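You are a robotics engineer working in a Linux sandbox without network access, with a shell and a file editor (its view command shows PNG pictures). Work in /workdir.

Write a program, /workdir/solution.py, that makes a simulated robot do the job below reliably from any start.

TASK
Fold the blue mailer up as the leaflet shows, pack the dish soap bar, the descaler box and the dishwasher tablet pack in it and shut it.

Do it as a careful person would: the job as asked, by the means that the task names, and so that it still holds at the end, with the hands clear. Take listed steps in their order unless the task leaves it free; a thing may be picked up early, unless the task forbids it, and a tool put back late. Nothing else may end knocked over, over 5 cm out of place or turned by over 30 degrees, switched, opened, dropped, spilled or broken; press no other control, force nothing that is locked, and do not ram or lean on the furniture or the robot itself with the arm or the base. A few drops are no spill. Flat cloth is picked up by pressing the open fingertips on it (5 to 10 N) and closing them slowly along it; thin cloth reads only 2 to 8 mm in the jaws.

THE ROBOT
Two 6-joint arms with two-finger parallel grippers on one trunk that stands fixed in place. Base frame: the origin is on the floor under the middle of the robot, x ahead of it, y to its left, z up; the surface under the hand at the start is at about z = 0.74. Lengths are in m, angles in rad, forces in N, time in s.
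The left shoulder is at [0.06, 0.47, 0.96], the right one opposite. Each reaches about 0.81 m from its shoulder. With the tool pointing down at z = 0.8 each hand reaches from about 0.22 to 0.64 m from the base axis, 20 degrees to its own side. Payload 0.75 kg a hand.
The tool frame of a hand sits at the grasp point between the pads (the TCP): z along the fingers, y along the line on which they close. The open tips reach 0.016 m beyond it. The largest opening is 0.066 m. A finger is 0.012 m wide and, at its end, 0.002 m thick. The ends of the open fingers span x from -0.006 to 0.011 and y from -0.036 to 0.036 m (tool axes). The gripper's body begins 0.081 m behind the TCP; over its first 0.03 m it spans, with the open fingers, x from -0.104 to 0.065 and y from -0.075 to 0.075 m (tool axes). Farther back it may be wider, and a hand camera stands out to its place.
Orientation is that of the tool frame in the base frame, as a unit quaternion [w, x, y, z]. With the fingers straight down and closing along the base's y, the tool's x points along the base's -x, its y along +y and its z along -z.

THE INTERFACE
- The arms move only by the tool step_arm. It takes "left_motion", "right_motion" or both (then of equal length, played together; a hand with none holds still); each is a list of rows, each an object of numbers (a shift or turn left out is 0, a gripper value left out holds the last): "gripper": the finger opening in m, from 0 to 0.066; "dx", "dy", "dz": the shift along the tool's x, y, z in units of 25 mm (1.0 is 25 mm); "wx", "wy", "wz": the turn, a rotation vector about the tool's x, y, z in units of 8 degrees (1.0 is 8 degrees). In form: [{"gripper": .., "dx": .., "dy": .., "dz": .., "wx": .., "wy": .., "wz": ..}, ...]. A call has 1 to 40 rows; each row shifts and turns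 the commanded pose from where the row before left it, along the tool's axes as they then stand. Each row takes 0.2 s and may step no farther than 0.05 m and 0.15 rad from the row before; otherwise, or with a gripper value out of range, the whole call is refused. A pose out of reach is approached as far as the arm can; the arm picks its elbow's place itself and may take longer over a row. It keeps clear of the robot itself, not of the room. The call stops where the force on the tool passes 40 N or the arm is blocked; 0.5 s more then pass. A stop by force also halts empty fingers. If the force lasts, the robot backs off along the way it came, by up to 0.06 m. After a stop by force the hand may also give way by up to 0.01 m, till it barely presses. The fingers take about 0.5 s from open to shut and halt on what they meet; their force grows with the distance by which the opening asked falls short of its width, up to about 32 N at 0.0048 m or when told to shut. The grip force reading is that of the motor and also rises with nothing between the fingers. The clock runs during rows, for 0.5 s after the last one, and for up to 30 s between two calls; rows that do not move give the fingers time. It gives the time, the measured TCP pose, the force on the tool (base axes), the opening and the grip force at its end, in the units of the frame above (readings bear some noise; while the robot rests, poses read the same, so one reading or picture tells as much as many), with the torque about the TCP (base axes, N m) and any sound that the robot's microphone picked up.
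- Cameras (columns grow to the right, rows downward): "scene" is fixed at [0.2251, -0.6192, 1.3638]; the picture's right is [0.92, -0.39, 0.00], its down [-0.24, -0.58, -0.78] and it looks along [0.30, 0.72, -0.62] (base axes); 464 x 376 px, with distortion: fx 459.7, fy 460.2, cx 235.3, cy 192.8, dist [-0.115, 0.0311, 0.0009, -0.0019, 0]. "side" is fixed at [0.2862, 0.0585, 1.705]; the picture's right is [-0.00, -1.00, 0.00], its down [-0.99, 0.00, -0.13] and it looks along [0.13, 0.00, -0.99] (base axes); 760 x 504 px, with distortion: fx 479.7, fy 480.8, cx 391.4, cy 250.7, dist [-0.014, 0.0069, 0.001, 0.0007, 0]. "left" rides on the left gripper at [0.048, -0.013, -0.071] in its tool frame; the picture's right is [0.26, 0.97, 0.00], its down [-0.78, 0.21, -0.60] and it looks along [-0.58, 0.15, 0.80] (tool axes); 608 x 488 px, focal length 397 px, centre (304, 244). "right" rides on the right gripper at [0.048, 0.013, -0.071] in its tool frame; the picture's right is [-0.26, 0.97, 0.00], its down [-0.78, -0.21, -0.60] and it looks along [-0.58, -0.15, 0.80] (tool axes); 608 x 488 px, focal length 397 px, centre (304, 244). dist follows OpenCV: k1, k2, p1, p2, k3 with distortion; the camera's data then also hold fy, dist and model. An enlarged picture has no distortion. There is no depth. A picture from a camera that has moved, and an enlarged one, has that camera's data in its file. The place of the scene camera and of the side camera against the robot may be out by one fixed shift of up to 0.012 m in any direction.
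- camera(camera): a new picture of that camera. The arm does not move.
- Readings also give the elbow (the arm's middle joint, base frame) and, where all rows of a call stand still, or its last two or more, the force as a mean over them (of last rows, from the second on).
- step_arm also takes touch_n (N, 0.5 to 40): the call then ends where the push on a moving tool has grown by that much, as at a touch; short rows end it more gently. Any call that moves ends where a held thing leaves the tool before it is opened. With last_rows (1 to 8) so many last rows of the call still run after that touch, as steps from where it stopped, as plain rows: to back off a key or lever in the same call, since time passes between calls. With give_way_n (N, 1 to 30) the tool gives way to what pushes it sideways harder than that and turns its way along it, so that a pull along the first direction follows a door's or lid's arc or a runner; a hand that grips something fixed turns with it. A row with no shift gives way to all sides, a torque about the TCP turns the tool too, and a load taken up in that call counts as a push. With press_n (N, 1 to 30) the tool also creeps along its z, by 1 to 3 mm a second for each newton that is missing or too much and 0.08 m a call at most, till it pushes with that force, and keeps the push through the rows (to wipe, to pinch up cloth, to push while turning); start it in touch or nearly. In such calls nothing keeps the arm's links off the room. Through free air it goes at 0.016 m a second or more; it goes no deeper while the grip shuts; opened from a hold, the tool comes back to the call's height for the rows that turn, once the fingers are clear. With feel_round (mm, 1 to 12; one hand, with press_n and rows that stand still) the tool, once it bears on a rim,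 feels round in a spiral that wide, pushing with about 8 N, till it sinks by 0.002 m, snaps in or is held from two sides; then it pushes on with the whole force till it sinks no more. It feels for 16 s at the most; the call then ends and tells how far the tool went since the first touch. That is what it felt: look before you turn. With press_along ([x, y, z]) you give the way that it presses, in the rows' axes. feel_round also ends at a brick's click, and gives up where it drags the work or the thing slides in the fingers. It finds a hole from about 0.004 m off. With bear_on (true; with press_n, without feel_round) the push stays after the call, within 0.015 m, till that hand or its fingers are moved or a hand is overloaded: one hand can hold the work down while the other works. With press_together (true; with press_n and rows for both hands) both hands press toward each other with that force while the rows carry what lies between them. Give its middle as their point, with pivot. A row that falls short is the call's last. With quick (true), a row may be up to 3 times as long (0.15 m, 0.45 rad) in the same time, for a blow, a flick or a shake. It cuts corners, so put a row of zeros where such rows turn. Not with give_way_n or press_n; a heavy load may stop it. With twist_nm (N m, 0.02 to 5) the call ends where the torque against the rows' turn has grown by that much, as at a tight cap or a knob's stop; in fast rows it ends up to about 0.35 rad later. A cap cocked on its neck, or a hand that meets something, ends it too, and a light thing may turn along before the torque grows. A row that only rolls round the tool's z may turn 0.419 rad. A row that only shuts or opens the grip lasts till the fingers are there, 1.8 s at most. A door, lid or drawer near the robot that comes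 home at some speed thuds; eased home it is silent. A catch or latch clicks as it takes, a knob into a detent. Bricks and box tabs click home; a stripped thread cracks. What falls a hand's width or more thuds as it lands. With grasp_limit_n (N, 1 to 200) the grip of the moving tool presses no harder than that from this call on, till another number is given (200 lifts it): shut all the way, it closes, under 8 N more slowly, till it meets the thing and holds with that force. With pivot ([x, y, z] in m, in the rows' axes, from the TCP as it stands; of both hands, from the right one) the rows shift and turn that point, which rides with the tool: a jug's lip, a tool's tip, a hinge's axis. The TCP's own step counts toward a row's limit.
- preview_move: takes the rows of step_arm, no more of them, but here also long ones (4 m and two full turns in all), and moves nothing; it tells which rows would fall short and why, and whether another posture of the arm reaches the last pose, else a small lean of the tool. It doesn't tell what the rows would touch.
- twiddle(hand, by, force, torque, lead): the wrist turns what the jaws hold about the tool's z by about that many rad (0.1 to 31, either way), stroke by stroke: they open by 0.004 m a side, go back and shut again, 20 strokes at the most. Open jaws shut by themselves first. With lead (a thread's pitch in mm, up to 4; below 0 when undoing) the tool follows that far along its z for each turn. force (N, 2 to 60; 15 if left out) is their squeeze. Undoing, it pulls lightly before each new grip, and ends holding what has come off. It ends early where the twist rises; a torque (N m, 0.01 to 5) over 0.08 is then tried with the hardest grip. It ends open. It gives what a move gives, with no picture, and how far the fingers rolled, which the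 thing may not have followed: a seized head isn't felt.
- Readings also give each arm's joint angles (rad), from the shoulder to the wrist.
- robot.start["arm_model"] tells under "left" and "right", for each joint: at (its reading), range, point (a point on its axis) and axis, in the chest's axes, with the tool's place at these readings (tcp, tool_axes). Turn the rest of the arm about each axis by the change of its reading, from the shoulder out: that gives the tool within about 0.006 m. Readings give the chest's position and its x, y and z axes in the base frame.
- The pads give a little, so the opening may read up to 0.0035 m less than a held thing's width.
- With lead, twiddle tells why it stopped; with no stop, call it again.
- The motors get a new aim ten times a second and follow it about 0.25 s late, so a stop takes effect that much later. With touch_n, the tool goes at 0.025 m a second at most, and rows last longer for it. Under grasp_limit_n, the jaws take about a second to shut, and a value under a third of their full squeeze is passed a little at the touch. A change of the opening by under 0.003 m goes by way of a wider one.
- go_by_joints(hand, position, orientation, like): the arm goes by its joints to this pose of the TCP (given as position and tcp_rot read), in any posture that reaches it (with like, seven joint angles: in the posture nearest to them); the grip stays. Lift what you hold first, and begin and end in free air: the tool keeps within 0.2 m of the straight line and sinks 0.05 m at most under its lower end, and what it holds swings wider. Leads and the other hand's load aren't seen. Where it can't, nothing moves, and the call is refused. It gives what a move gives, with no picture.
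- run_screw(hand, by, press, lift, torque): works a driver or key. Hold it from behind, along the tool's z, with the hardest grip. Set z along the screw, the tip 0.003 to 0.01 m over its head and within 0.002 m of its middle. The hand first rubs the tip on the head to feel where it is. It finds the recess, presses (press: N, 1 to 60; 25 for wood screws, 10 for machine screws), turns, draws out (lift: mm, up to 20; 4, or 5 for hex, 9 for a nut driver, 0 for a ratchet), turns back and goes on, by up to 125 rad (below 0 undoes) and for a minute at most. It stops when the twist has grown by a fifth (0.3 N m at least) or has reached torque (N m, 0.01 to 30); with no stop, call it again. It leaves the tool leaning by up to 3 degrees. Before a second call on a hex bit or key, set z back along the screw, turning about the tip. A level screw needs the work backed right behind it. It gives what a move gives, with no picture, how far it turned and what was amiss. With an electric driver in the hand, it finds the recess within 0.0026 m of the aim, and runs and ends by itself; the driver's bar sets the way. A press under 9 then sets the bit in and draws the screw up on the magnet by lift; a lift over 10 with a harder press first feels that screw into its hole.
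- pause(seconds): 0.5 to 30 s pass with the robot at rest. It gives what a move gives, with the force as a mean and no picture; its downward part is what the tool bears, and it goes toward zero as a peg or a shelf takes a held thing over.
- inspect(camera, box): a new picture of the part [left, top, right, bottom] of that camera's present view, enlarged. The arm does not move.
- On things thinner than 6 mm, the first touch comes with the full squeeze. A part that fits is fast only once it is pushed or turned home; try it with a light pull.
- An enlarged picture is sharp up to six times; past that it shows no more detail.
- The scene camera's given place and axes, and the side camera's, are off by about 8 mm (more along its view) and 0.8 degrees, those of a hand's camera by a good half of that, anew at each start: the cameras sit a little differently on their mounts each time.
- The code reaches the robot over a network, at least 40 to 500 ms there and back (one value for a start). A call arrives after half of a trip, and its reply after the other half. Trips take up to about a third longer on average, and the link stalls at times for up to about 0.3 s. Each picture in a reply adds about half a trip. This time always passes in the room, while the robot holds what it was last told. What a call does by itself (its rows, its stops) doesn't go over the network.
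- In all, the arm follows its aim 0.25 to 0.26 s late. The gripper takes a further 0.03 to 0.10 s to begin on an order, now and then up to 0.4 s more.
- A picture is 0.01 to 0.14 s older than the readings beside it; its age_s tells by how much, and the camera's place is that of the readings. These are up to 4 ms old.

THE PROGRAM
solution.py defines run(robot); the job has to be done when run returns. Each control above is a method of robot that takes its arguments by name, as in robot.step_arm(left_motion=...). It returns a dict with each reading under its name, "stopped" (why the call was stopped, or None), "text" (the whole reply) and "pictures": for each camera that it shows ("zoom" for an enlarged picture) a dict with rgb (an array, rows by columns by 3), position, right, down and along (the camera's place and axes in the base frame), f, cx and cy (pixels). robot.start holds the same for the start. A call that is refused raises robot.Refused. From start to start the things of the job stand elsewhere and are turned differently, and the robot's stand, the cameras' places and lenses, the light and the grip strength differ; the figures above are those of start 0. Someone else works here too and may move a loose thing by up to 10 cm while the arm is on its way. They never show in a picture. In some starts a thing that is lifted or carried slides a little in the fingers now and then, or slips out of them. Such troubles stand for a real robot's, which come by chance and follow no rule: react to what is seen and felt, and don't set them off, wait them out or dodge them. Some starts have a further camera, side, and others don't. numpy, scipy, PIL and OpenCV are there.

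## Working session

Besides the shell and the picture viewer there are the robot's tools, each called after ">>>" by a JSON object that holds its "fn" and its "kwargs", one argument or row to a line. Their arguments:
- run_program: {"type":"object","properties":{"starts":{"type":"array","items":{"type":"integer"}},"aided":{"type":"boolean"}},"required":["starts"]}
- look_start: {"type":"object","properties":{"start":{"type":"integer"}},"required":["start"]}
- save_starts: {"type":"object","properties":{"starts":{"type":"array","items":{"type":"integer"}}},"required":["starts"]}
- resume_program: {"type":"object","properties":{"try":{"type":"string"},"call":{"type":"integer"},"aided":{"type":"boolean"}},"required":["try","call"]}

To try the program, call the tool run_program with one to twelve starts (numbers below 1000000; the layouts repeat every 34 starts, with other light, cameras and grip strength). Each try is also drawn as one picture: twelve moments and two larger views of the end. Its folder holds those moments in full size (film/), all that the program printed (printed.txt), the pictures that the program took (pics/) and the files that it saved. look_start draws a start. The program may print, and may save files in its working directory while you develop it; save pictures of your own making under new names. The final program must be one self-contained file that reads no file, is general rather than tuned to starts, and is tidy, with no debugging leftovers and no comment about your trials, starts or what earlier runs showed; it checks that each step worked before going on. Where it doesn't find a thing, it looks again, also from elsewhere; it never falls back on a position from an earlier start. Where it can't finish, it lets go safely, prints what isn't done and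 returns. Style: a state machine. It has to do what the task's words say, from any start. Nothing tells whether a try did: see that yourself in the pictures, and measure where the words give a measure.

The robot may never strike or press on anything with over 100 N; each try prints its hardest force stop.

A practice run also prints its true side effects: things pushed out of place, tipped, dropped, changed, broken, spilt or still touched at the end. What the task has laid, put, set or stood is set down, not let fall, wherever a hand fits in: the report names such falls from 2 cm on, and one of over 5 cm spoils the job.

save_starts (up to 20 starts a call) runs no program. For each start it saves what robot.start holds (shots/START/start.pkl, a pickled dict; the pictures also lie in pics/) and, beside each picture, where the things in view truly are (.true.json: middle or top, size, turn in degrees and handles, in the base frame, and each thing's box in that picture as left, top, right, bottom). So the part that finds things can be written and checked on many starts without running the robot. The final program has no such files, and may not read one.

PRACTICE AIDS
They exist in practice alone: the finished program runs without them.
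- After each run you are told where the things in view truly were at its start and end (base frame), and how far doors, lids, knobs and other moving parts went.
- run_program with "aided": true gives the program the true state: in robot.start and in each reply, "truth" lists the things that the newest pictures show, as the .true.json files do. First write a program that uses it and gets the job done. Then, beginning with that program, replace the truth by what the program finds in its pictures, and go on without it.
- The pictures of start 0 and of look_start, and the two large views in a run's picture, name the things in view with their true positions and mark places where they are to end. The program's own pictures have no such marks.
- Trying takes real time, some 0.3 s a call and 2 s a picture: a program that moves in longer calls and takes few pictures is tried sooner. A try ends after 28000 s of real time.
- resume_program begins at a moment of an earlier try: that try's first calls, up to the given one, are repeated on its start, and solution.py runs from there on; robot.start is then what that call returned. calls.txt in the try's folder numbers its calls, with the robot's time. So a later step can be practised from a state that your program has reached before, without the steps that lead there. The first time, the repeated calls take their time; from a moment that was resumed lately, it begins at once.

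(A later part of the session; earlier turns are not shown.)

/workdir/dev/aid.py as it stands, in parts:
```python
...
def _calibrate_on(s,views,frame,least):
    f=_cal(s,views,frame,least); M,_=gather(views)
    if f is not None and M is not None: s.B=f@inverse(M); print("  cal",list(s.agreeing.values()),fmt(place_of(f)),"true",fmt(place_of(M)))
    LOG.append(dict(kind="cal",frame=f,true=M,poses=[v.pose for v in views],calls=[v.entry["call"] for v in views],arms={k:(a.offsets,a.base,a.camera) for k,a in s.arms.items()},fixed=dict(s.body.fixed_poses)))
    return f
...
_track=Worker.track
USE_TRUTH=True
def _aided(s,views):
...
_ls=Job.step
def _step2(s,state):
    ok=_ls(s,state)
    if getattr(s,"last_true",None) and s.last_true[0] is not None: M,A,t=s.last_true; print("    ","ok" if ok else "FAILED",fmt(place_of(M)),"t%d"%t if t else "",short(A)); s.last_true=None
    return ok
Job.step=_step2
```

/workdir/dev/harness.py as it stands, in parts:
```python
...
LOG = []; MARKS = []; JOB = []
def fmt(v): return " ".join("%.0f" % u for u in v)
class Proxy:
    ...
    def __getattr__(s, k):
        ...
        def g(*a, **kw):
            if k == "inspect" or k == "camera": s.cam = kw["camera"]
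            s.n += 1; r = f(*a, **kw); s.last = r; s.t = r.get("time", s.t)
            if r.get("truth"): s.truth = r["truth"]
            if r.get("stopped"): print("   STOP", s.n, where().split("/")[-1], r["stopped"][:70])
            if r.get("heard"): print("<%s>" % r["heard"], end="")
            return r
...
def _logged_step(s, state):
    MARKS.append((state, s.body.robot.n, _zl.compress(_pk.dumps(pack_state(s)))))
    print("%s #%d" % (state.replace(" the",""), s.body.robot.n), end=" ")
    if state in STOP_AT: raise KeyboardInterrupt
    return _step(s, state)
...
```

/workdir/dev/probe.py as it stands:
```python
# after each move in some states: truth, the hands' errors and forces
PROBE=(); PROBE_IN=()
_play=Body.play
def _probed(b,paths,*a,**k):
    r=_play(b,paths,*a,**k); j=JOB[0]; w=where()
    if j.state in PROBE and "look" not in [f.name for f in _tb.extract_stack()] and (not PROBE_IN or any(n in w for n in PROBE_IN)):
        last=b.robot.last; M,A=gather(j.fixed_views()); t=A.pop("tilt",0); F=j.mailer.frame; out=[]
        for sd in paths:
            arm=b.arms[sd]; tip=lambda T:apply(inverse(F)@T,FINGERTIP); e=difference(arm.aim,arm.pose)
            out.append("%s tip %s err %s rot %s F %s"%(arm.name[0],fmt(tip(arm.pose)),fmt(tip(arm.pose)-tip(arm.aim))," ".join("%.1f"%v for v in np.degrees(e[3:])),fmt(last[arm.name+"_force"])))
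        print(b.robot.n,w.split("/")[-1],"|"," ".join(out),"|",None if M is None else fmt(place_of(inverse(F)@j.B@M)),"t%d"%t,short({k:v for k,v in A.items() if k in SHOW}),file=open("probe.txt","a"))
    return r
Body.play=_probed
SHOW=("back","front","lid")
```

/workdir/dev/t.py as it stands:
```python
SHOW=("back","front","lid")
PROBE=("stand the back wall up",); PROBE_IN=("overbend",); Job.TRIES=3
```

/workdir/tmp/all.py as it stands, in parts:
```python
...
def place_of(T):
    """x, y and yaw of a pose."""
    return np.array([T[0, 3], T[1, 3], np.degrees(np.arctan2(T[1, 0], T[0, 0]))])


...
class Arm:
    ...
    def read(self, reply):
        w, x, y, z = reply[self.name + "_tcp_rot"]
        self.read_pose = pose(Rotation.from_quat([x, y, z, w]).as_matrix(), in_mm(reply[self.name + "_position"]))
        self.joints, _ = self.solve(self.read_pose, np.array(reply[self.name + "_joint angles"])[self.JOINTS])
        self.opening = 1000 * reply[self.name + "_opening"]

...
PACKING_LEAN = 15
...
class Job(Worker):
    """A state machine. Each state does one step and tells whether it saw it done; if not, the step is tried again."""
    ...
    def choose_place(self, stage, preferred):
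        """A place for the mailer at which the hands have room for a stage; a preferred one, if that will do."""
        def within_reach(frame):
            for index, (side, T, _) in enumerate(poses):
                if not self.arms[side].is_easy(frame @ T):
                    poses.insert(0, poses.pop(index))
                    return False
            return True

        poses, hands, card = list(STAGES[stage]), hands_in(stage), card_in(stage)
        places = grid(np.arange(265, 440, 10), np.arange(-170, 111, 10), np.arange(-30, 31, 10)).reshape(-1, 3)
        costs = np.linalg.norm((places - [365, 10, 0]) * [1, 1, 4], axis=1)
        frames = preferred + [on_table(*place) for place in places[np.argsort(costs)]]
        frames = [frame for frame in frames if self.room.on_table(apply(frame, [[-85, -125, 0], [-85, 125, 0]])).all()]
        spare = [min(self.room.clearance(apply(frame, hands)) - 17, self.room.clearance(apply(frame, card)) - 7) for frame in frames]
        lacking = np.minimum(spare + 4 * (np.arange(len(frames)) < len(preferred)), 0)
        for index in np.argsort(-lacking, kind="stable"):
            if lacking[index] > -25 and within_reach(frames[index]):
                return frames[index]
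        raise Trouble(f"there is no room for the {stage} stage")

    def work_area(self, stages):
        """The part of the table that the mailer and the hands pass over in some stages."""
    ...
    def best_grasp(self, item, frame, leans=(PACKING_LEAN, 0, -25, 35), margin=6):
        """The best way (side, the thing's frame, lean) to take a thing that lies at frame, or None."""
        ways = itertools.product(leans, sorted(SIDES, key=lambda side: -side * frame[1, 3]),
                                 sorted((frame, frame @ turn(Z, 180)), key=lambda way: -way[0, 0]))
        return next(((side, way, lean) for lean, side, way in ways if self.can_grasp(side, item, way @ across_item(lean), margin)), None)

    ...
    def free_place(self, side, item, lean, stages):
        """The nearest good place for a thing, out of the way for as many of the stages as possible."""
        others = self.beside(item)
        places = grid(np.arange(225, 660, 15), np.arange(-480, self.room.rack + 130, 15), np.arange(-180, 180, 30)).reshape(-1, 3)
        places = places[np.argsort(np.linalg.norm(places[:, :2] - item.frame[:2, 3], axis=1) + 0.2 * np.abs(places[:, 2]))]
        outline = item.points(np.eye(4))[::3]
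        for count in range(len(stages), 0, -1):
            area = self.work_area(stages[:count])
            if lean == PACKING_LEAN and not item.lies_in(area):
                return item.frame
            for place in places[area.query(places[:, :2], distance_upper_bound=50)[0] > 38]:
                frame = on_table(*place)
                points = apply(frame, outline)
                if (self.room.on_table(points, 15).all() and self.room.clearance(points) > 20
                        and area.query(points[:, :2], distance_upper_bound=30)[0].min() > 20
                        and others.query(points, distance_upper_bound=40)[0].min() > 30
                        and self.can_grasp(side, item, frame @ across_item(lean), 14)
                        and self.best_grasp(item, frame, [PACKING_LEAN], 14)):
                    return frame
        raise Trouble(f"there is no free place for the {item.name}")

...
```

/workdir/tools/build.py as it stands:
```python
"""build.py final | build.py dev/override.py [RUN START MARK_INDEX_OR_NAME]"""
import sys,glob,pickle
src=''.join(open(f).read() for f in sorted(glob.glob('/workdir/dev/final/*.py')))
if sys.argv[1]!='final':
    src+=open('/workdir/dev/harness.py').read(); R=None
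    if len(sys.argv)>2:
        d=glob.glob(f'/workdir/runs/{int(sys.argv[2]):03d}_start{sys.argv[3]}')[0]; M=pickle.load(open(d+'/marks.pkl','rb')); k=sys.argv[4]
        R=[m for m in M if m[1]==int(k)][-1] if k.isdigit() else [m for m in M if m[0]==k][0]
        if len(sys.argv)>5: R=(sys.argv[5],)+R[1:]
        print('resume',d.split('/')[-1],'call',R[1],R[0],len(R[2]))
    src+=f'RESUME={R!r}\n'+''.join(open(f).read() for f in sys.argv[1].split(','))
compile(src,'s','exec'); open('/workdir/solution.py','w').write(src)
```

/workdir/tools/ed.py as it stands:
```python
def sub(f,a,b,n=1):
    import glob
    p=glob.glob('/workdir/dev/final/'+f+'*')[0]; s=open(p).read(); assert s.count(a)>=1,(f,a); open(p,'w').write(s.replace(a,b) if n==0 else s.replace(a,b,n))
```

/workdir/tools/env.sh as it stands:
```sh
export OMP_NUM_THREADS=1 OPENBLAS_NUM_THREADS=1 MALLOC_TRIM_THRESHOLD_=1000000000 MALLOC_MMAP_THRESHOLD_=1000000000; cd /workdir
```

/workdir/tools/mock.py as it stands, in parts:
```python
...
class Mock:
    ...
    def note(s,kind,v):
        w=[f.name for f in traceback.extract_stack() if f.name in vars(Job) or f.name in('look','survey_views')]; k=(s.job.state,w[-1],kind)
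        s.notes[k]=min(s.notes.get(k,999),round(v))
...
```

```bash
cd /workdir; . tools/env.sh; python3 - <<'E'
exec(open('/workdir/tools/ed.py').read())
sub('90','''        costs = np.linalg.norm((places - [365, 10, 0]) * [1, 1, 4], axis=1)''','''        middle = np.mean([place_of(frame) for frame in preferred[:1]] * 2 + [[365, 10, 0]], axis=0)
        costs = np.linalg.norm((places - middle) * [1, 1, 4], axis=1)''')
sub('90','''        for count in range(len(stages), 0, -1):
            area = self.work_area(stages[:count])''','''        for count, leans in [(count, [PACKING_LEAN]) for count in range(len(stages), 0, -1)] + [(1, [lean])]:
            area = self.work_area(stages[:count])''')
sub('90','''self.best_grasp(item, frame, [PACKING_LEAN], 14)):''','''self.best_grasp(item, frame, leans, 14)):''')
E
(python3 tools/mock.py $(seq 0 2 33) > tmp/m0.txt) & python3 tools/mock.py $(seq 1 2 33) > tmp/m1.txt; wait; cat tmp/m0.txt tmp/m1.txt | grep -v "park\|cal " | sed 's/ front .*//; s/\[.*//' | tr '\n' ';' | sed 's/  */ /g' | head -c 3500
```

```text
start 0 ;start 2 ; pack the soap bar pick_up rack 8;start 4 ; stand the back wall up stand_back_wall leaflet 4;start 6 ;start 8 ;start 10 ;start 12 ; pack the descaler box get_over plate 4; pack the descaler box pick_up plate 2;start 14 ; raise the left wall raise_side q5 8; fold the left wing fold_wing leaflet -14; fold the left wing look leaflet -12;start 16 ;start 18 ; fold the left wing fold_wing rack 8;start 20 ;start 22 ;start 24 ; draw dishwash ;start 26 ; draw descaler ;start 28 ;start 30 ; pack the soap bar pick_up plate 4;start 32 ; pack the descaler box pick_up rack 8;start 1 ;start 3 ; fold the left wing fold_wing rack 8; fold the left wing look rack 8;start 5 ;start 7 ; raise the left wall raise_side q5 9;start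 9 ; draw descaler ;start 11 ; draw descaler ;start 13 ;start 15 ;start 17 ;start 19 ;start 21 ; draw descaler ;start 23 ;start 25 ;start 27 ; draw dish soa ;start 29 ;start 31 ;start 33 ;
```

```bash
cd /workdir; . tools/env.sh; python3 - <<'E'
s=open('/workdir/dev/harness.py').read()
s=s.replace('def fmt(v)','def note(*a, **k): print(*a, **k, file=open("states.txt", "a"))\ndef fmt(v)')
s=s.replace('print("<%s>" % r["heard"], end="")','note("<%s>" % r["heard"], end="")').replace('print("%s #%d" % (state.replace','note("%s #%d" % (state.replace')
s=s.replace('print("   STOP", s.n','note("   STOP", s.n')
open('/workdir/dev/harness.py','w').write(s)
s=open('/workdir/dev/aid.py').read()
s=s.replace('print("  cal"','note("  cal"').replace('print("    ","ok"','note("    ","ok"').replace('USE_TRUTH=True','USE_TRUTH=False')
s=s.replace('''    ok=_ls(s,state)
''','''    ok=_ls(s,state)
    if not ok: print("FAILED",state,s.body.robot.n)
    if not getattr(s,"last_true",None): note("ok" if ok else "FAILED")
''')
open('/workdir/dev/aid.py','w').write(s)
open('/workdir/dev/t.py','w').write('SHOW=("back","front","lid","tuck")\nPROBE=("shut the lid",); PROBE_IN=("lead_tuck_in",); Job.TRIES=3\n')
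E
python3 tools/build.py dev/aid.py,dev/probe.py,dev/t.py
```

```text
(no output)
```

>>> {"fn": "run_program", "kwargs": {
  "starts": [136,137,146,148,139,159,141,145,163,144],
  "aided": true
}}

```text
start 136: the program ran to its end; ended at 1088 s after 766 calls; force stops 0; side effects: none; picture: runs/072_start136/film.png
truly, at the start (base frame, m): blue mailer middle [0.348, -0.039, 0.741], turned -71.0 degrees; dish soap bar middle [0.389, 0.256, 0.749], turned -152.0 degrees; blue mailer inside top [0.352, -0.038, 0.743], turned -71.0 degrees; descaler box middle [0.56, 0.254, 0.748], turned -131.0 degrees; dishwasher tablet pack middle [0.512, -0.218, 0.748], turned -144.0 degrees; vent tube middle [0.422, 0.375, 0.8], turned -90.0 degrees; blue mailer left inner wall middle [0.287, 0.134, 0.741], turned to -0.0 degrees (shut 90.0, open 0.0); blue mailer left back ear middle [0.386, 0.08, 0.741], turned to 0.0 degrees (shut 90.0, open 0.0); blue mailer left wall top middle [0.298, 0.102, 0.741], turned to -0.0 degrees (shut 90.0, open 0.0); blue mailer left lid wing middle [0.46, 0.1, 0.741], turned to 0.0 degrees (shut 90.0, open 0.0); blue mailer right front ear middle [0.31, -0.158, 0.741], turned to -0.0 degrees (shut 90.0, open 0.0); blue mailer front wall middle [0.275, -0.065, 0.741], turned to 0.0 degrees (shut 90.0, open 0.0); vent tube middle [0.492, 0.375, 0.8], turned -90.0 degrees; blue mailer right outer wall middle [0.386, -0.148, 0.741], turned to -0.0 degrees (shut 90.0, open 0.0); blue mailer left outer wall middle [0.31, 0.069, 0.741], turned to -0.0 degrees (shut 90.0, open 0.0); blue mailer right wall top middle [0.397, -0.181, 0.741], turned to -0.0 degrees (shut 90.0, open 0.0)
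truly, at the end (base frame, m): blue mailer middle [0.364, -0.031, 0.741], turned -89.0 degrees; dish soap bar middle [0.369, -0.032, 0.769], turned -179.0 degrees; blue mailer inside top [0.368, -0.031, 0.743], turned -89.0 degrees; descaler box middle [0.37, 0.006, 0.751], turned 173.0 degrees; dishwasher tablet pack middle [0.368, -0.055, 0.751], turned -179.0 degrees; vent tube middle [0.422, 0.375, 0.8], turned -90.0 degrees; vent tube middle [0.492, 0.375, 0.8], turned -90.0 degrees; vent tube middle [0.562, 0.375, 0.8], turned -90.0 degrees; bottle teat middle [0.402, 0.465, 0.758], turned -90.0 degrees; blue mailer right wall top middle [0.366, -0.111, 0.805], turned to 80.7 degrees (shut 90.0, open 0.0); bottle teat middle [0.487, 0.465, 0.758], turned -90.0 degrees; blue mailer right outer wall middle [0.366, -0.114, 0.773], turned to 89.6 degrees (shut 90.0, open 0.0); blue mailer right front ear middle [0.337, -0.111, 0.773], turned to 89.3 degrees (shut 90.0, open 0.0); blue mailer right inner wall middle [0.365, -0.107, 0.775], turned to 98.6 degrees (shut 90.0, open 0.0); blue mailer right lid wing middle [0.368, -0.099, 0.78], turned to 98.7 degrees (shut 90.0, open 0.0); blue mailer left wall top middle [0.362, 0.049, 0.805], turned to 81.4 degrees (shut 90.0, open 0.0)
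truly, parts that move: blue mailer left inner wall turns from 90 (shut) to 0 (open) degrees: -0 at the start, -0 to 112.1 on the way, 97.9 at the end; blue mailer left back ear turns from 90 (shut) to 0 (open) degrees: 0 at the start, -41.9 to 146.4 on the way, 89.4 at the end; blue mailer left wall top turns from 90 (shut) to 0 (open) degrees: -0 at the start, -0 to 92.6 on the way, 81.4 at the end; blue mailer left lid wing turns from 90 (shut) to 0 (open) degrees: 0 at the start, 0 to 172 on the way, 98.7 at the end; blue mailer right front ear turns from 90 (shut) to 0 (open) degrees: -0 at the start, -55.2 to 136.2 on the way, 89.3 at the end; blue mailer front wall turns from 90 (shut) to 0 (open) degrees: 0 at the start, 0 to 157.1 on the way, 85 at the end; blue mailer right outer wall turns from 90 (shut) to 0 (open) degrees: -0 at the start, -0.1 to 90.3 on the way, 89.6 at the end; blue mailer left outer wall turns from 90 (shut) to 0 (open) degrees: -0 at the start, -0.2 to 90.4 on the way, 89.6 at the end
stand the back wall up: the mailer has been moved
FAILED stand the back wall up 275
stand the back wall up: the mailer has been moved
FAILED stand the back wall up 292
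FAILED stand the front wall up 345
calls 766 time 1088.4

start 137: the program ran to its end; ended at 1342 s after 938 calls; force stops 1, the hardest at 40 N; side effects: none; picture: runs/072_start137/film.png
truly, at the start (base frame, m): blue mailer middle [0.297, 0.082, 0.741], turned -118.0 degrees; dish soap bar middle [0.369, 0.366, 0.749], turned 89.0 degrees; blue mailer inside top [0.3, 0.08, 0.743], turned -118.0 degrees; descaler box middle [0.473, 0.339, 0.748], turned -22.0 degrees; dishwasher tablet pack middle [0.28, -0.183, 0.748], turned 65.0 degrees; vent tube middle [0.392, 0.475, 0.8], turned -90.0 degrees; vent tube middle [0.322, 0.475, 0.8], turned -90.0 degrees; vent tube middle [0.462, 0.475, 0.8], turned -90.0 degrees; blue mailer left inner wall middle [0.383, 0.245, 0.741], turned to -0.0 degrees (shut 90.0, open 0.0); blue mailer left wall top middle [0.367, 0.215, 0.741], turned to -0.0 degrees (shut 90.0, open 0.0); blue mailer right back ear middle [0.317, -0.041, 0.741], turned to 0.0 degrees (shut 90.0, open 0.0); blue mailer right outer wall middle [0.243, -0.019, 0.741], turned to -0.0 degrees (shut 90.0, open 0.0); blue mailer left front ear middle [0.277, 0.206, 0.741], turned to -0.0 degrees (shut 90.0, open 0.0); blue mailer left outer wall middle [0.351, 0.184, 0.741], turned to -0.0 degrees (shut 90.0, open 0.0); blue mailer right wall top middle [0.227, -0.05, 0.741], turned to -0.0 degrees (shut 90.0, open 0.0); blue mailer right inner wall middle [0.211, -0.08, 0.741], turned to -0.0 degrees (shut 90.0, open 0.0)
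truly, at the end (base frame, m): blue mailer middle [0.37, -0.03, 0.741], turned -90.0 degrees; dish soap bar middle [0.371, -0.029, 0.769], turned 0.0 degrees; blue mailer inside top [0.374, -0.03, 0.743], turned -90.0 degrees; descaler box middle [0.373, -0.002, 0.751], turned 177.0 degrees; dishwasher tablet pack middle [0.373, -0.054, 0.751], turned -180.0 degrees; vent tube middle [0.392, 0.475, 0.8], turned -90.0 degrees; vent tube middle [0.322, 0.475, 0.8], turned -90.0 degrees; vent tube middle [0.462, 0.475, 0.8], turned -90.0 degrees; blue mailer right wall top middle [0.371, -0.11, 0.805], turned to 81.6 degrees (shut 90.0, open 0.0); blue mailer right outer wall middle [0.371, -0.113, 0.773], turned to 89.6 degrees (shut 90.0, open 0.0); blue mailer right inner wall middle [0.371, -0.106, 0.775], turned to 97.6 degrees (shut 90.0, open 0.0); blue mailer right front ear middle [0.342, -0.11, 0.773], turned to 89.3 degrees (shut 90.0, open 0.0); blue mailer right back ear middle [0.396, -0.11, 0.771], turned to 89.4 degrees (shut 90.0, open 0.0); blue mailer right lid wing middle [0.373, -0.098, 0.78], turned to 98.9 degrees (shut 90.0, open 0.0); blue mailer left wall top middle [0.37, 0.05, 0.805], turned to 81.1 degrees (shut 90.0, open 0.0); bottle teat middle [0.387, 0.565, 0.758], turned -90.0 degrees
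truly, parts that move: blue mailer left inner wall turns from 90 (shut) to 0 (open) degrees: -0 at the start, -0 to 112.3 on the way, 98.2 at the end; blue mailer left wall top turns from 90 (shut) to 0 (open) degrees: -0 at the start, -0.5 to 91 on the way, 81.1 at the end; blue mailer right back ear turns from 90 (shut) to 0 (open) degrees: 0 at the start, -43.2 to 137.7 on the way, 89.4 at the end; blue mailer right outer wall turns from 90 (shut) to 0 (open) degrees: -0 at the start, -0.1 to 90.4 on the way, 89.6 at the end; blue mailer left front ear turns from 90 (shut) to 0 (open) degrees: -0 at the start, -49.7 to 137.9 on the way, 89.3 at the end; blue mailer left outer wall turns from 90 (shut) to 0 (open) degrees: -0 at the start, -0.2 to 90.4 on the way, 89.6 at the end; blue mailer right wall top turns from 90 (shut) to 0 (open) degrees: -0 at the start, -0.8 to 90.8 on the way, 81.6 at the end; blue mailer right inner wall turns from 90 (shut) to 0 (open) degrees: -0 at the start, -0 to 111.2 on the way, 97.6 at the end
FAILED lay the blank straight 74
lift the front wall: stopped in row 7 (right hand): the force on the tool passed its limit at 40 N
FAILED lift the front wall 204
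stand the back wall up: the mailer has been moved
FAILED stand the back wall up 383
stand the back wall up: the mailer has been moved
FAILED stand the back wall up 404
calls 938 time 1341.5

start 146: the program ran to its end; ended at 1355 s after 783 calls; force stops 0; side effects: none; picture: runs/072_start146/film.png
truly, at the start (base frame, m): blue mailer middle [0.258, 0.016, 0.741], turned -100.0 degrees; dish soap bar middle [0.347, 0.318, 0.749], turned -43.0 degrees; blue mailer inside top [0.262, 0.016, 0.743], turned -100.0 degrees; descaler box middle [0.487, 0.207, 0.748], turned -115.0 degrees; dishwasher tablet pack middle [0.5, -0.214, 0.748], turned -12.0 degrees; vent tube middle [0.462, 0.425, 0.8], turned -90.0 degrees; vent tube middle [0.392, 0.425, 0.8], turned -90.0 degrees; vent tube middle [0.322, 0.425, 0.8], turned -90.0 degrees; blue mailer right back ear middle [0.315, -0.095, 0.741], turned to 0.0 degrees (shut 90.0, open 0.0); blue mailer right lid wing middle [0.391, -0.104, 0.741], turned to 0.0 degrees (shut 90.0, open 0.0); blue mailer back wall middle [0.334, 0.003, 0.741], turned to -0.0 degrees (shut 90.0, open 0.0); blue mailer lid middle [0.408, -0.011, 0.741], turned to -0.0 degrees (shut 90.0, open 0.0); blue mailer right outer wall middle [0.238, -0.097, 0.741], turned to -0.0 degrees (shut 90.0, open 0.0); blue mailer right wall top middle [0.232, -0.131, 0.741], turned to -0.0 degrees (shut 90.0, open 0.0); blue mailer left inner wall middle [0.291, 0.197, 0.741], turned to -0.0 degrees (shut 90.0, open 0.0); blue mailer right inner wall middle [0.226, -0.165, 0.741], turned to -0.0 degrees (shut 90.0, open 0.0)
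truly, at the end (base frame, m): blue mailer middle [0.372, -0.01, 0.741], turned -92.0 degrees; dish soap bar middle [0.347, 0.318, 0.749], turned -43.0 degrees; blue mailer inside top [0.376, -0.01, 0.743], turned -92.0 degrees; descaler box middle [0.377, 0.013, 0.751], turned 178.0 degrees; dishwasher tablet pack middle [0.479, -0.198, 0.748], turned 0.0 degrees; blue mailer right wall top middle [0.368, -0.09, 0.805], turned to 81.7 degrees (shut 90.0, open 0.0); blue mailer right lid wing middle [0.42, -0.107, 0.847], turned to 1.5 degrees (shut 90.0, open 0.0); blue mailer right front ear middle [0.342, -0.089, 0.772], turned to 89.3 degrees (shut 90.0, open 0.0); blue mailer right outer wall middle [0.368, -0.094, 0.773], turned to 89.6 degrees (shut 90.0, open 0.0); blue mailer right inner wall middle [0.369, -0.087, 0.775], turned to 97.6 degrees (shut 90.0, open 0.0); blue mailer right back ear middle [0.397, -0.092, 0.773], turned to 89.3 degrees (shut 90.0, open 0.0); blue mailer tuck flap middle [0.428, -0.013, 0.92], turned to 0.4 degrees (shut 90.0, open 0.0); blue mailer lid middle [0.425, -0.013, 0.848], turned to 1.4 degrees (shut 90.0, open 0.0); blue mailer front wall middle [0.325, -0.008, 0.773], turned to 88.1 degrees (shut 90.0, open 0.0); blue mailer back wall middle [0.42, -0.012, 0.773], turned to 85.5 degrees (shut 90.0, open 0.0); blue mailer left wall top middle [0.375, 0.07, 0.805], turned to 81.1 degrees (shut 90.0, open 0.0)
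truly, parts that move: blue mailer right back ear turns from 90 (shut) to 0 (open) degrees: 0 at the start, -45.3 to 141.1 on the way, 89.3 at the end; blue mailer right lid wing turns from 90 (shut) to 0 (open) degrees: 0 at the start, -0.1 to 2.1 on the way, 1.5 at the end; blue mailer back wall turns from 90 (shut) to 0 (open) degrees: -0 at the start, -0 to 154 on the way, 85.5 at the end; blue mailer lid turns from 90 (shut) to 0 (open) degrees: -0 at the start, -0.8 to 6.9 on the way, 1.4 at the end; blue mailer right outer wall turns from 90 (shut) to 0 (open) degrees: -0 at the start, -0.1 to 90.4 on the way, 89.6 at the end; blue mailer right wall top turns from 90 (shut) to 0 (open) degrees: -0 at the start, -0 to 98.2 on the way, 81.7 at the end; blue mailer left inner wall turns from 90 (shut) to 0 (open) degrees: -0 at the start, -0.1 to 111.7 on the way, 98.2 at the end; blue mailer right inner wall turns from 90 (shut) to 0 (open) degrees: -0 at the start, -0 to 111.5 on the way, 97.6 at the end
stand the back wall up: the mailer has been moved
FAILED stand the back wall up 295
stand the back wall up: the mailer has been moved
FAILED stand the back wall up 312
FAILED stand the front wall up 396
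pack the tablet pack: the mailer does not look as it should
FAILED pack the tablet pack 696
pack the tablet pack: the right hand did not get hold of the dishwasher tablet pack
FAILED pack the tablet pack 723
pack the tablet pack: the mailer does not look as it should
FAILED pack the tablet pack 772
Not done: pack the tablet pack, pack the soap bar, fold the left wing, fold the right wing, fold the tuck flap, shut the lid
calls 783 time 1353.3

start 148: the program ran to its end; ended at 1205 s after 804 calls; force stops 1, the hardest at 46 N; side effects: none; picture: runs/072_start148/film.png
truly, at the start (base frame, m): blue mailer middle [0.27, -0.037, 0.741], turned -90.0 degrees; dish soap bar middle [0.407, 0.174, 0.749], turned 123.0 degrees; blue mailer inside top [0.274, -0.037, 0.743], turned -90.0 degrees; descaler box middle [0.278, 0.285, 0.748], turned 27.0 degrees; dishwasher tablet pack middle [0.544, -0.233, 0.748], turned -39.0 degrees; vent tube middle [0.372, 0.325, 0.8], turned -90.0 degrees; blue mailer left inner wall middle [0.272, 0.147, 0.741], turned to -0.0 degrees (shut 90.0, open 0.0); blue mailer left wall top middle [0.272, 0.113, 0.741], turned to -0.0 degrees (shut 90.0, open 0.0); vent tube middle [0.442, 0.325, 0.8], turned -90.0 degrees; blue mailer left back ear middle [0.347, 0.062, 0.741], turned to 0.0 degrees (shut 90.0, open 0.0); blue mailer left outer wall middle [0.271, 0.078, 0.741], turned to -0.0 degrees (shut 90.0, open 0.0); blue mailer left lid wing middle [0.423, 0.057, 0.741], turned to 0.0 degrees (shut 90.0, open 0.0); blue mailer right back ear middle [0.345, -0.137, 0.741], turned to 0.0 degrees (shut 90.0, open 0.0); vent tube middle [0.512, 0.325, 0.8], turned -90.0 degrees; blue mailer left front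 ear middle [0.196, 0.063, 0.741], turned to -0.0 degrees (shut 90.0, open 0.0); blue mailer right outer wall middle [0.269, -0.152, 0.741], turned to -0.0 degrees (shut 90.0, open 0.0)
truly, at the end (base frame, m): blue mailer middle [0.402, -0.037, 0.741], turned -86.0 degrees; dish soap bar middle [0.401, -0.035, 0.769], turned 5.0 degrees; blue mailer inside top [0.406, -0.037, 0.743], turned -86.0 degrees; descaler box middle [0.402, -0.001, 0.751], turned -177.0 degrees; dishwasher tablet pack middle [0.404, -0.061, 0.751], turned 6.0 degrees; blue mailer tuck flap middle [0.465, -0.033, 0.919], turned to 0.0 degrees (shut 90.0, open 0.0); blue mailer lid middle [0.458, -0.033, 0.848], turned to -0.4 degrees (shut 90.0, open 0.0); blue mailer left wall top middle [0.397, 0.043, 0.805], turned to 81.9 degrees (shut 90.0, open 0.0); blue mailer front wall middle [0.356, -0.04, 0.773], turned to 87.4 degrees (shut 90.0, open 0.0); blue mailer right wall top middle [0.408, -0.117, 0.805], turned to 85.7 degrees (shut 90.0, open 0.0); blue mailer left lid wing middle [0.451, 0.061, 0.847], turned to -1.1 degrees (shut 90.0, open 0.0); blue mailer right lid wing middle [0.464, -0.128, 0.847], turned to 0.1 degrees (shut 90.0, open 0.0); blue mailer left front ear middle [0.37, 0.041, 0.772], turned to 89.3 degrees (shut 90.0, open 0.0); blue mailer left inner wall middle [0.397, 0.039, 0.775], turned to 97.4 degrees (shut 90.0, open 0.0); blue mailer right front ear middle [0.381, -0.119, 0.772], turned to 89.3 degrees (shut 90.0, open 0.0); blue mailer right inner wall middle [0.408, -0.113, 0.774], turned to 93.6 degrees (shut 90.0, open 0.0)
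truly, parts that move: blue mailer left inner wall turns from 90 (shut) to 0 (open) degrees: -0 at the start, -0 to 110.7 on the way, 97.4 at the end; blue mailer left wall top turns from 90 (shut) to 0 (open) degrees: -0 at the start, -0 to 97.3 on the way, 81.9 at the end; blue mailer left back ear turns from 90 (shut) to 0 (open) degrees: 0 at the start, -45.6 to 145.5 on the way, 89.3 at the end; blue mailer left outer wall turns from 90 (shut) to 0 (open) degrees: -0 at the start, -0.2 to 90.3 on the way, 89.6 at the end; blue mailer left lid wing turns from 90 (shut) to 0 (open) degrees: 0 at the start, -1.9 to 0.1 on the way, -1.1 at the end; blue mailer right back ear turns from 90 (shut) to 0 (open) degrees: 0 at the start, -45.7 to 140.8 on the way, 89.3 at the end; blue mailer left front ear turns from 90 (shut) to 0 (open) degrees: -0 at the start, -49.5 to 138.7 on the way, 89.3 at the end; blue mailer right outer wall turns from 90 (shut) to 0 (open) degrees: -0 at the start, -0.1 to 90.4 on the way, 89.5 at the end
pack the tablet pack: the mailer does not look as it should
FAILED pack the tablet pack 637
fold the left wing: stopped in row 2 (right hand): the force on the tool passed its limit at 46 N
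FAILED fold the left wing 740
fold the left wing: go_by_joints was refused: it found no way there; nothing moved
while letting go: the left arm cannot reach [324. -42. 252.]
FAILED fold the left wing 767
fold the left wing: go_by_joints was refused: it found no way there; nothing moved
while letting go: the left arm cannot reach [328. -39. 253.]
FAILED fold the left wing 794
while letting go: the left arm cannot reach [328. -39. 253.]
Not done: fold the left wing, fold the right wing, fold the tuck flap, shut the lid
calls 804 time 1203.7

start 139: the program ran to its end; ended at 891 s after 602 calls; force stops 2, the hardest at 46 N; side effects: none; picture: runs/072_start139/film.png
truly, at the start (base frame, m): blue mailer middle [0.325, -0.175, 0.741], turned -78.0 degrees; dish soap bar middle [0.507, 0.131, 0.749], turned 107.0 degrees; blue mailer inside top [0.329, -0.174, 0.743], turned -78.0 degrees; descaler box middle [0.299, 0.141, 0.748], turned -66.0 degrees; dishwasher tablet pack middle [0.519, -0.321, 0.748], turned -84.0 degrees; vent tube middle [0.372, 0.275, 0.8], turned -90.0 degrees; blue mailer left inner wall middle [0.287, 0.005, 0.741], turned to -0.0 degrees (shut 90.0, open 0.0); blue mailer left wall top middle [0.294, -0.028, 0.741], turned to -0.0 degrees (shut 90.0, open 0.0); blue mailer right back ear middle [0.419, -0.256, 0.741], turned to 0.0 degrees (shut 90.0, open 0.0); blue mailer right outer wall middle [0.349, -0.287, 0.741], turned to -0.0 degrees (shut 90.0, open 0.0); vent tube middle [0.442, 0.275, 0.8], turned -90.0 degrees; blue mailer right wall top middle [0.356, -0.321, 0.741], turned to -0.0 degrees (shut 90.0, open 0.0); blue mailer left back ear middle [0.378, -0.062, 0.741], turned to 0.0 degrees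 (shut 90.0, open 0.0); blue mailer left outer wall middle [0.301, -0.062, 0.741], turned to -0.0 degrees (shut 90.0, open 0.0); blue mailer right inner wall middle [0.363, -0.354, 0.741], turned to -0.0 degrees (shut 90.0, open 0.0); blue mailer back wall middle [0.401, -0.159, 0.741], turned to -0.0 degrees (shut 90.0, open 0.0)
truly, at the end (base frame, m): blue mailer middle [0.379, -0.028, 0.788], turned -72.0 degrees; dish soap bar middle [0.303, -0.09, 0.749], turned -90.0 degrees; blue mailer inside top [0.381, -0.027, 0.784], turned -72.0 degrees; descaler box middle [0.251, 0.179, 0.748], turned 119.0 degrees; dishwasher tablet pack middle [0.539, -0.345, 0.748], turned 31.0 degrees; blue mailer right front ear middle [0.431, -0.095, 0.814], turned to 89.4 degrees (shut 90.0, open 0.0); blue mailer right outer wall middle [0.435, -0.097, 0.789], turned to 89.6 degrees (shut 90.0, open 0.0); blue mailer front wall middle [0.406, -0.019, 0.835], turned to 91.2 degrees (shut 90.0, open 0.0); blue mailer right inner wall middle [0.435, -0.089, 0.789], turned to 98.4 degrees (shut 90.0, open 0.0); blue mailer right wall top middle [0.465, -0.084, 0.791], turned to 80.8 degrees (shut 90.0, open 0.0); blue mailer right back ear middle [0.434, -0.093, 0.764], turned to 89.4 degrees (shut 90.0, open 0.0); blue mailer back wall middle [0.412, -0.016, 0.745], turned to 91.2 degrees (shut 90.0, open 0.0); blue mailer left front ear middle [0.373, 0.074, 0.842], turned to -17.6 degrees (shut 90.0, open 0.0); blue mailer right lid wing middle [0.512, -0.082, 0.745], turned to 0.5 degrees (shut 90.0, open 0.0); blue mailer lid middle [0.483, 0.008, 0.746], turned to -8.1 degrees (shut 90.0, open 0.0); blue mailer left outer wall middle [0.342, 0.081, 0.789], turned to -1.0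 degrees (shut 90.0, open 0.0)
truly, parts that move: blue mailer left inner wall turns from 90 (shut) to 0 (open) degrees: -0 at the start, -0 to 1.1 on the way, 0.9 at the end; blue mailer left wall top turns from 90 (shut) to 0 (open) degrees: -0 at the start, -0.6 to 1.8 on the way, 0.9 at the end; blue mailer right back ear turns from 90 (shut) to 0 (open) degrees: 0 at the start, -39.8 to 141.9 on the way, 89.4 at the end; blue mailer right outer wall turns from 90 (shut) to 0 (open) degrees: -0 at the start, -0.1 to 90.4 on the way, 89.6 at the end; blue mailer right wall top turns from 90 (shut) to 0 (open) degrees: -0 at the start, -0 to 93.6 on the way, 80.8 at the end; blue mailer left back ear turns from 90 (shut) to 0 (open) degrees: 0 at the start, -39.8 to 0.3 on the way, -5.9 at the end; blue mailer left outer wall turns from 90 (shut) to 0 (open) degrees: -0 at the start, -1.1 to 4.2 on the way, -1 at the end; blue mailer right inner wall turns from 90 (shut) to 0 (open) degrees: -0 at the start, -0 to 109 on the way, 98.4 at the end
fold the left ears in: stopped in row 3 (left hand): the force on the tool passed its limit at 40 N
FAILED fold the left ears in 518
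fold the left ears in: the mailer has been moved
FAILED fold the left ears in 565
fold the left ears in: stopped in row 1 (right hand): the force on the tool passed its limit at 46 N
FAILED fold the left ears in 591
Not done: fold the left ears in, raise the left wall, lock the left wall, set the box down, pack the descaler box, pack the tablet pack, pack the soap bar, fold the left wing, fold the right wing, fold the tuck flap, shut the lid
calls 602 time 890.7

start 159: the program ran to its end; ended at 1317 s after 895 calls; force stops 1, the hardest at 40 N; side effects: none; picture: runs/072_start159/film.png
truly, at the start (base frame, m): blue mailer middle [0.284, -0.029, 0.741], turned -107.0 degrees; dish soap bar middle [0.292, 0.293, 0.749], turned -115.0 degrees; blue mailer inside top [0.288, -0.03, 0.743], turned -107.0 degrees; descaler box middle [0.4, 0.243, 0.748], turned 104.0 degrees; dishwasher tablet pack middle [0.391, -0.255, 0.748], turned -114.0 degrees; blue mailer right lid wing middle [0.401, -0.164, 0.741], turned to 0.0 degrees (shut 90.0, open 0.0); blue mailer right back ear middle [0.327, -0.146, 0.741], turned to 0.0 degrees (shut 90.0, open 0.0); blue mailer lid middle [0.43, -0.074, 0.741], turned to -0.0 degrees (shut 90.0, open 0.0); blue mailer back wall middle [0.358, -0.051, 0.741], turned to -0.0 degrees (shut 90.0, open 0.0); blue mailer tuck flap middle [0.499, -0.095, 0.741], turned to -0.0 degrees (shut 90.0, open 0.0); blue mailer right outer wall middle [0.251, -0.139, 0.741], turned to -0.0 degrees (shut 90.0, open 0.0); blue mailer right wall top middle [0.24, -0.172, 0.741], turned to -0.0 degrees (shut 90.0, open 0.0); blue mailer right inner wall middle [0.23, -0.204, 0.741], turned to -0.0 degrees (shut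 90.0, open 0.0); blue mailer left lid wing middle [0.457, 0.017, 0.741], turned to 0.0 degrees (shut 90.0, open 0.0); blue mailer left back ear middle [0.386, 0.044, 0.741], turned to 0.0 degrees (shut 90.0, open 0.0); blue mailer left inner wall middle [0.338, 0.147, 0.741], turned to -0.0 degrees (shut 90.0, open 0.0)
truly, at the end (base frame, m): blue mailer middle [0.348, -0.065, 0.741], turned -91.0 degrees; dish soap bar middle [0.346, -0.064, 0.769], turned 179.0 degrees; blue mailer inside top [0.352, -0.065, 0.743], turned -91.0 degrees; descaler box middle [0.351, -0.031, 0.751], turned 174.0 degrees; vent tube middle [0.392, 0.425, 0.8], turned -90.0 degrees; vent tube middle [0.322, 0.425, 0.8], turned -90.0 degrees; vent tube middle [0.462, 0.425, 0.8], turned -90.0 degrees; blue mailer right wall top middle [0.347, -0.145, 0.805], turned to 82.9 degrees (shut 90.0, open 0.0); blue mailer right outer wall middle [0.347, -0.149, 0.773], turned to 89.6 degrees (shut 90.0, open 0.0); blue mailer right back ear middle [0.372, -0.146, 0.771], turned to 89.4 degrees (shut 90.0, open 0.0); blue mailer right inner wall middle [0.347, -0.142, 0.775], turned to 96.4 degrees (shut 90.0, open 0.0); blue mailer right lid wing middle [0.349, -0.134, 0.78], turned to 98.6 degrees (shut 90.0, open 0.0); blue mailer right front ear middle [0.32, -0.145, 0.772], turned to 89.3 degrees (shut 90.0, open 0.0); bottle teat middle [0.387, 0.515, 0.758], turned -90.0 degrees; bottle teat middle [0.302, 0.515, 0.758], turned -90.0 degrees; bottle teat middle [0.472, 0.515, 0.758], turned -90.0 degrees
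truly, parts that move: blue mailer right lid wing turns from 90 (shut) to 0 (open) degrees: 0 at the start, -0.1 to 172 on the way, 98.6 at the end; blue mailer right back ear turns from 90 (shut) to 0 (open) degrees: 0 at the start, -41.8 to 141.6 on the way, 89.4 at the end; blue mailer lid turns from 90 (shut) to 0 (open) degrees: -0 at the start, -6 to 91.8 on the way, 91.6 at the end; blue mailer back wall turns from 90 (shut) to 0 (open) degrees: -0 at the start, -0 to 153 on the way, 91.2 at the end; blue mailer tuck flap turns from 90 (shut) to 0 (open) degrees: -0 at the start, -0.9 to 114.2 on the way, 87.9 at the end; blue mailer right outer wall turns from 90 (shut) to 0 (open) degrees: -0 at the start, -0.1 to 90.4 on the way, 89.6 at the end; blue mailer right wall top turns from 90 (shut) to 0 (open) degrees: -0 at the start, -0 to 93.9 on the way, 82.9 at the end; blue mailer right inner wall turns from 90 (shut) to 0 (open) degrees: -0 at the start, -0 to 110.4 on the way, 96.4 at the end
FAILED lay the blank straight 75
stand the front wall up: stopped in row 6 (right hand): the force on the tool passed its limit at 40 N
FAILED stand the front wall up 419
calls 895 time 1317.3

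start 141: the program ran to its end; ended at 230 s after 148 calls; force stops 0; side effects: none; picture: runs/072_start141/film.png
truly, at the start (base frame, m): blue mailer middle [0.447, -0.142, 0.741], turned -125.0 degrees; dish soap bar middle [0.365, 0.192, 0.749], turned -116.0 degrees; blue mailer inside top [0.451, -0.145, 0.743], turned -125.0 degrees; descaler box middle [0.616, 0.089, 0.748], turned -18.0 degrees; dishwasher tablet pack middle [0.476, -0.381, 0.748], turned -14.0 degrees; blue mailer left front ear middle [0.443, -0.018, 0.741], turned to -0.0 degrees (shut 90.0, open 0.0); blue mailer front wall middle [0.385, -0.098, 0.741], turned to 0.0 degrees (shut 90.0, open 0.0); blue mailer right outer wall middle [0.381, -0.236, 0.741], turned to -0.0 degrees (shut 90.0, open 0.0); blue mailer right wall top middle [0.361, -0.265, 0.741], turned to -0.0 degrees (shut 90.0, open 0.0); blue mailer right front ear middle [0.328, -0.181, 0.741], turned to -0.0 degrees (shut 90.0, open 0.0); blue mailer right inner wall middle [0.342, -0.293, 0.741], turned to -0.0 degrees (shut 90.0, open 0.0); blue mailer right back ear middle [0.452, -0.267, 0.741], turned to 0.0 degrees (shut 90.0, open 0.0); blue mailer left outer wall middle [0.514, -0.048, 0.741], turned to -0.0 degrees (shut 90.0, open 0.0); blue mailer left wall top middle [0.534, -0.02, 0.741], turned to -0.0 degrees (shut 90.0, open 0.0); blue mailer left inner wall middle [0.553, 0.008, 0.741], turned to -0.0 degrees (shut 90.0, open 0.0); blue mailer back wall middle [0.511, -0.187, 0.741], turned to -0.0 degrees (shut 90.0, open 0.0)
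truly, at the end (base frame, m): blue mailer middle [0.404, -0.042, 0.742], turned -104.0 degrees; dish soap bar middle [0.363, 0.271, 0.749], turned -180.0 degrees; blue mailer inside top [0.408, -0.043, 0.743], turned -104.0 degrees; descaler box middle [0.62, 0.166, 0.748], turned 0.0 degrees; dishwasher tablet pack middle [0.476, -0.381, 0.748], turned -14.0 degrees; blue mailer right front ear middle [0.307, -0.12, 0.742], turned to 0.3 degrees (shut 90.0, open 0.0); blue mailer right wall top middle [0.367, -0.187, 0.742], turned to 0.8 degrees (shut 90.0, open 0.0); blue mailer right outer wall middle [0.376, -0.153, 0.742], turned to -0.0 degrees (shut 90.0, open 0.0); blue mailer right inner wall middle [0.359, -0.22, 0.742], turned to -0.0 degrees (shut 90.0, open 0.0); blue mailer right back ear middle [0.453, -0.157, 0.742], turned to 0.4 degrees (shut 90.0, open 0.0); blue mailer front wall middle [0.33, -0.023, 0.742], turned to 0.0 degrees (shut 90.0, open 0.0); blue mailer back wall middle [0.479, -0.061, 0.742], turned to -0.0 degrees (shut 90.0, open 0.0); blue mailer right lid wing middle [0.528, -0.171, 0.742], turned to 0.2 degrees (shut 90.0, open 0.0); vent tube middle [0.472, 0.325, 0.8], turned -90.0 degrees; blue mailer left front ear middle [0.356, 0.073, 0.742], turned to -0.0 degrees (shut 90.0, open 0.0); blue mailer lid middle [0.552, -0.08, 0.742], turned to 0.0 degrees (shut 90.0, open 0.0)
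truly, parts that move: blue mailer left front ear turns from 90 (shut) to 0 (open) degrees: -0 at the start, -0 to -0 on the way, -0 at the end; blue mailer front wall turns from 90 (shut) to 0 (open) degrees: 0 at the start, 0 to 0.2 on the way, 0 at the end; blue mailer right outer wall turns from 90 (shut) to 0 (open) degrees: -0 at the start, -0.1 to -0 on the way, -0 at the end; blue mailer right wall top turns from 90 (shut) to 0 (open) degrees: -0 at the start, -0 to 0.9 on the way, 0.8 at the end; blue mailer right front ear turns from 90 (shut) to 0 (open) degrees: -0 at the start, -0 to 0.3 on the way, 0.3 at the end; blue mailer right inner wall turns from 90 (shut) to 0 (open) degrees: -0 at the start, -0 to -0 on the way, -0 at the end; blue mailer right back ear turns from 90 (shut) to 0 (open) degrees: 0 at the start, 0 to 0.4 on the way, 0.4 at the end; blue mailer left outer wall turns from 90 (shut) to 0 (open) degrees: -0 at the start, -0.1 to 0.1 on the way, 0.1 at the end
FAILED lay the blank straight 91
lay the blank straight: the mailer has been moved
FAILED lay the blank straight 107
FAILED lay the blank straight 137
Not done: lay the blank straight, calibrate, lift the front wall, lift the back wall, stand the back wall up, stand the front wall up, fold the right ears in, raise the right wall, lock the right wall, fold the left ears in, raise the left wall, lock the left wall, set the box down, pack the descaler box, pack the tablet pack, pack the soap bar, fold the left wing, fold the right wing, fold the tuck flap, shut the lid
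calls 148 time 229.0

start 145: the program ran to its end; ended at 788 s after 522 calls; force stops 0; side effects: none; picture: runs/072_start145/film.png
truly, at the start (base frame, m): blue mailer middle [0.381, -0.039, 0.741], turned -126.0 degrees; dish soap bar middle [0.548, 0.211, 0.749], turned 44.0 degrees; blue mailer inside top [0.385, -0.042, 0.743], turned -126.0 degrees; descaler box middle [0.318, 0.267, 0.748], turned -27.0 degrees; dishwasher tablet pack middle [0.563, -0.317, 0.748], turned 29.0 degrees; blue mailer right outer wall middle [0.314, -0.133, 0.741], turned to -0.0 degrees (shut 90.0, open 0.0); blue mailer right wall top middle [0.294, -0.161, 0.741], turned to -0.0 degrees (shut 90.0, open 0.0); blue mailer right back ear middle [0.384, -0.164, 0.741], turned to 0.0 degrees (shut 90.0, open 0.0); blue mailer right front ear middle [0.262, -0.076, 0.741], turned to -0.0 degrees (shut 90.0, open 0.0); blue mailer right inner wall middle [0.274, -0.189, 0.741], turned to -0.0 degrees (shut 90.0, open 0.0); blue mailer back wall middle [0.444, -0.084, 0.741], turned to -0.0 degrees (shut 90.0, open 0.0); blue mailer front wall middle [0.319, 0.005, 0.741], turned to 0.0 degrees (shut 90.0, open 0.0); blue mailer right lid wing middle [0.449, -0.205, 0.741], turned to 0.0 degrees (shut 90.0, open 0.0); blue mailer lid middle [0.505, -0.128, 0.741], turned to -0.0 degrees (shut 90.0, open 0.0); blue mailer left back ear middle [0.501, -0.002, 0.741], turned to 0.0 degrees (shut 90.0, open 0.0); blue mailer left outer wall middle [0.448, 0.054, 0.741], turned to -0.0 degrees (shut 90.0, open 0.0)
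truly, at the end (base frame, m): blue mailer middle [0.369, 0.003, 0.741], turned -91.0 degrees; dish soap bar middle [0.594, 0.212, 0.749], turned 30.0 degrees; blue mailer inside top [0.373, 0.003, 0.743], turned -91.0 degrees; descaler box middle [0.318, 0.267, 0.748], turned -27.0 degrees; dishwasher tablet pack middle [0.563, -0.317, 0.748], turned 29.0 degrees; blue mailer left front ear middle [0.318, 0.103, 0.771], turned to -19.8 degrees (shut 90.0, open 0.0); blue mailer left lid wing middle [0.421, 0.097, 0.848], turned to -0.8 degrees (shut 90.0, open 0.0); blue mailer front wall middle [0.322, 0.004, 0.773], turned to 86.6 degrees (shut 90.0, open 0.0); blue mailer lid middle [0.419, 0.002, 0.848], turned to 1.3 degrees (shut 90.0, open 0.0); blue mailer left outer wall middle [0.372, 0.118, 0.742], turned to 0.8 degrees (shut 90.0, open 0.0); blue mailer left back ear middle [0.425, 0.1, 0.771], turned to -19.8 degrees (shut 90.0, open 0.0); blue mailer right inner wall middle [0.366, -0.159, 0.796], turned to 1.3 degrees (shut 90.0, open 0.0); blue mailer left wall top middle [0.373, 0.153, 0.743], turned to 1.1 degrees (shut 90.0, open 0.0); blue mailer back wall middle [0.416, 0.002, 0.773], turned to 87.3 degrees (shut 90.0, open 0.0); blue mailer right lid wing middle [0.417, -0.093, 0.848], turned to 0.1 degrees (shut 90.0, open 0.0); blue mailer tuck flap middle [0.421, 0.002, 0.92], turned to 0.0 degrees (shut 90.0, open 0.0)
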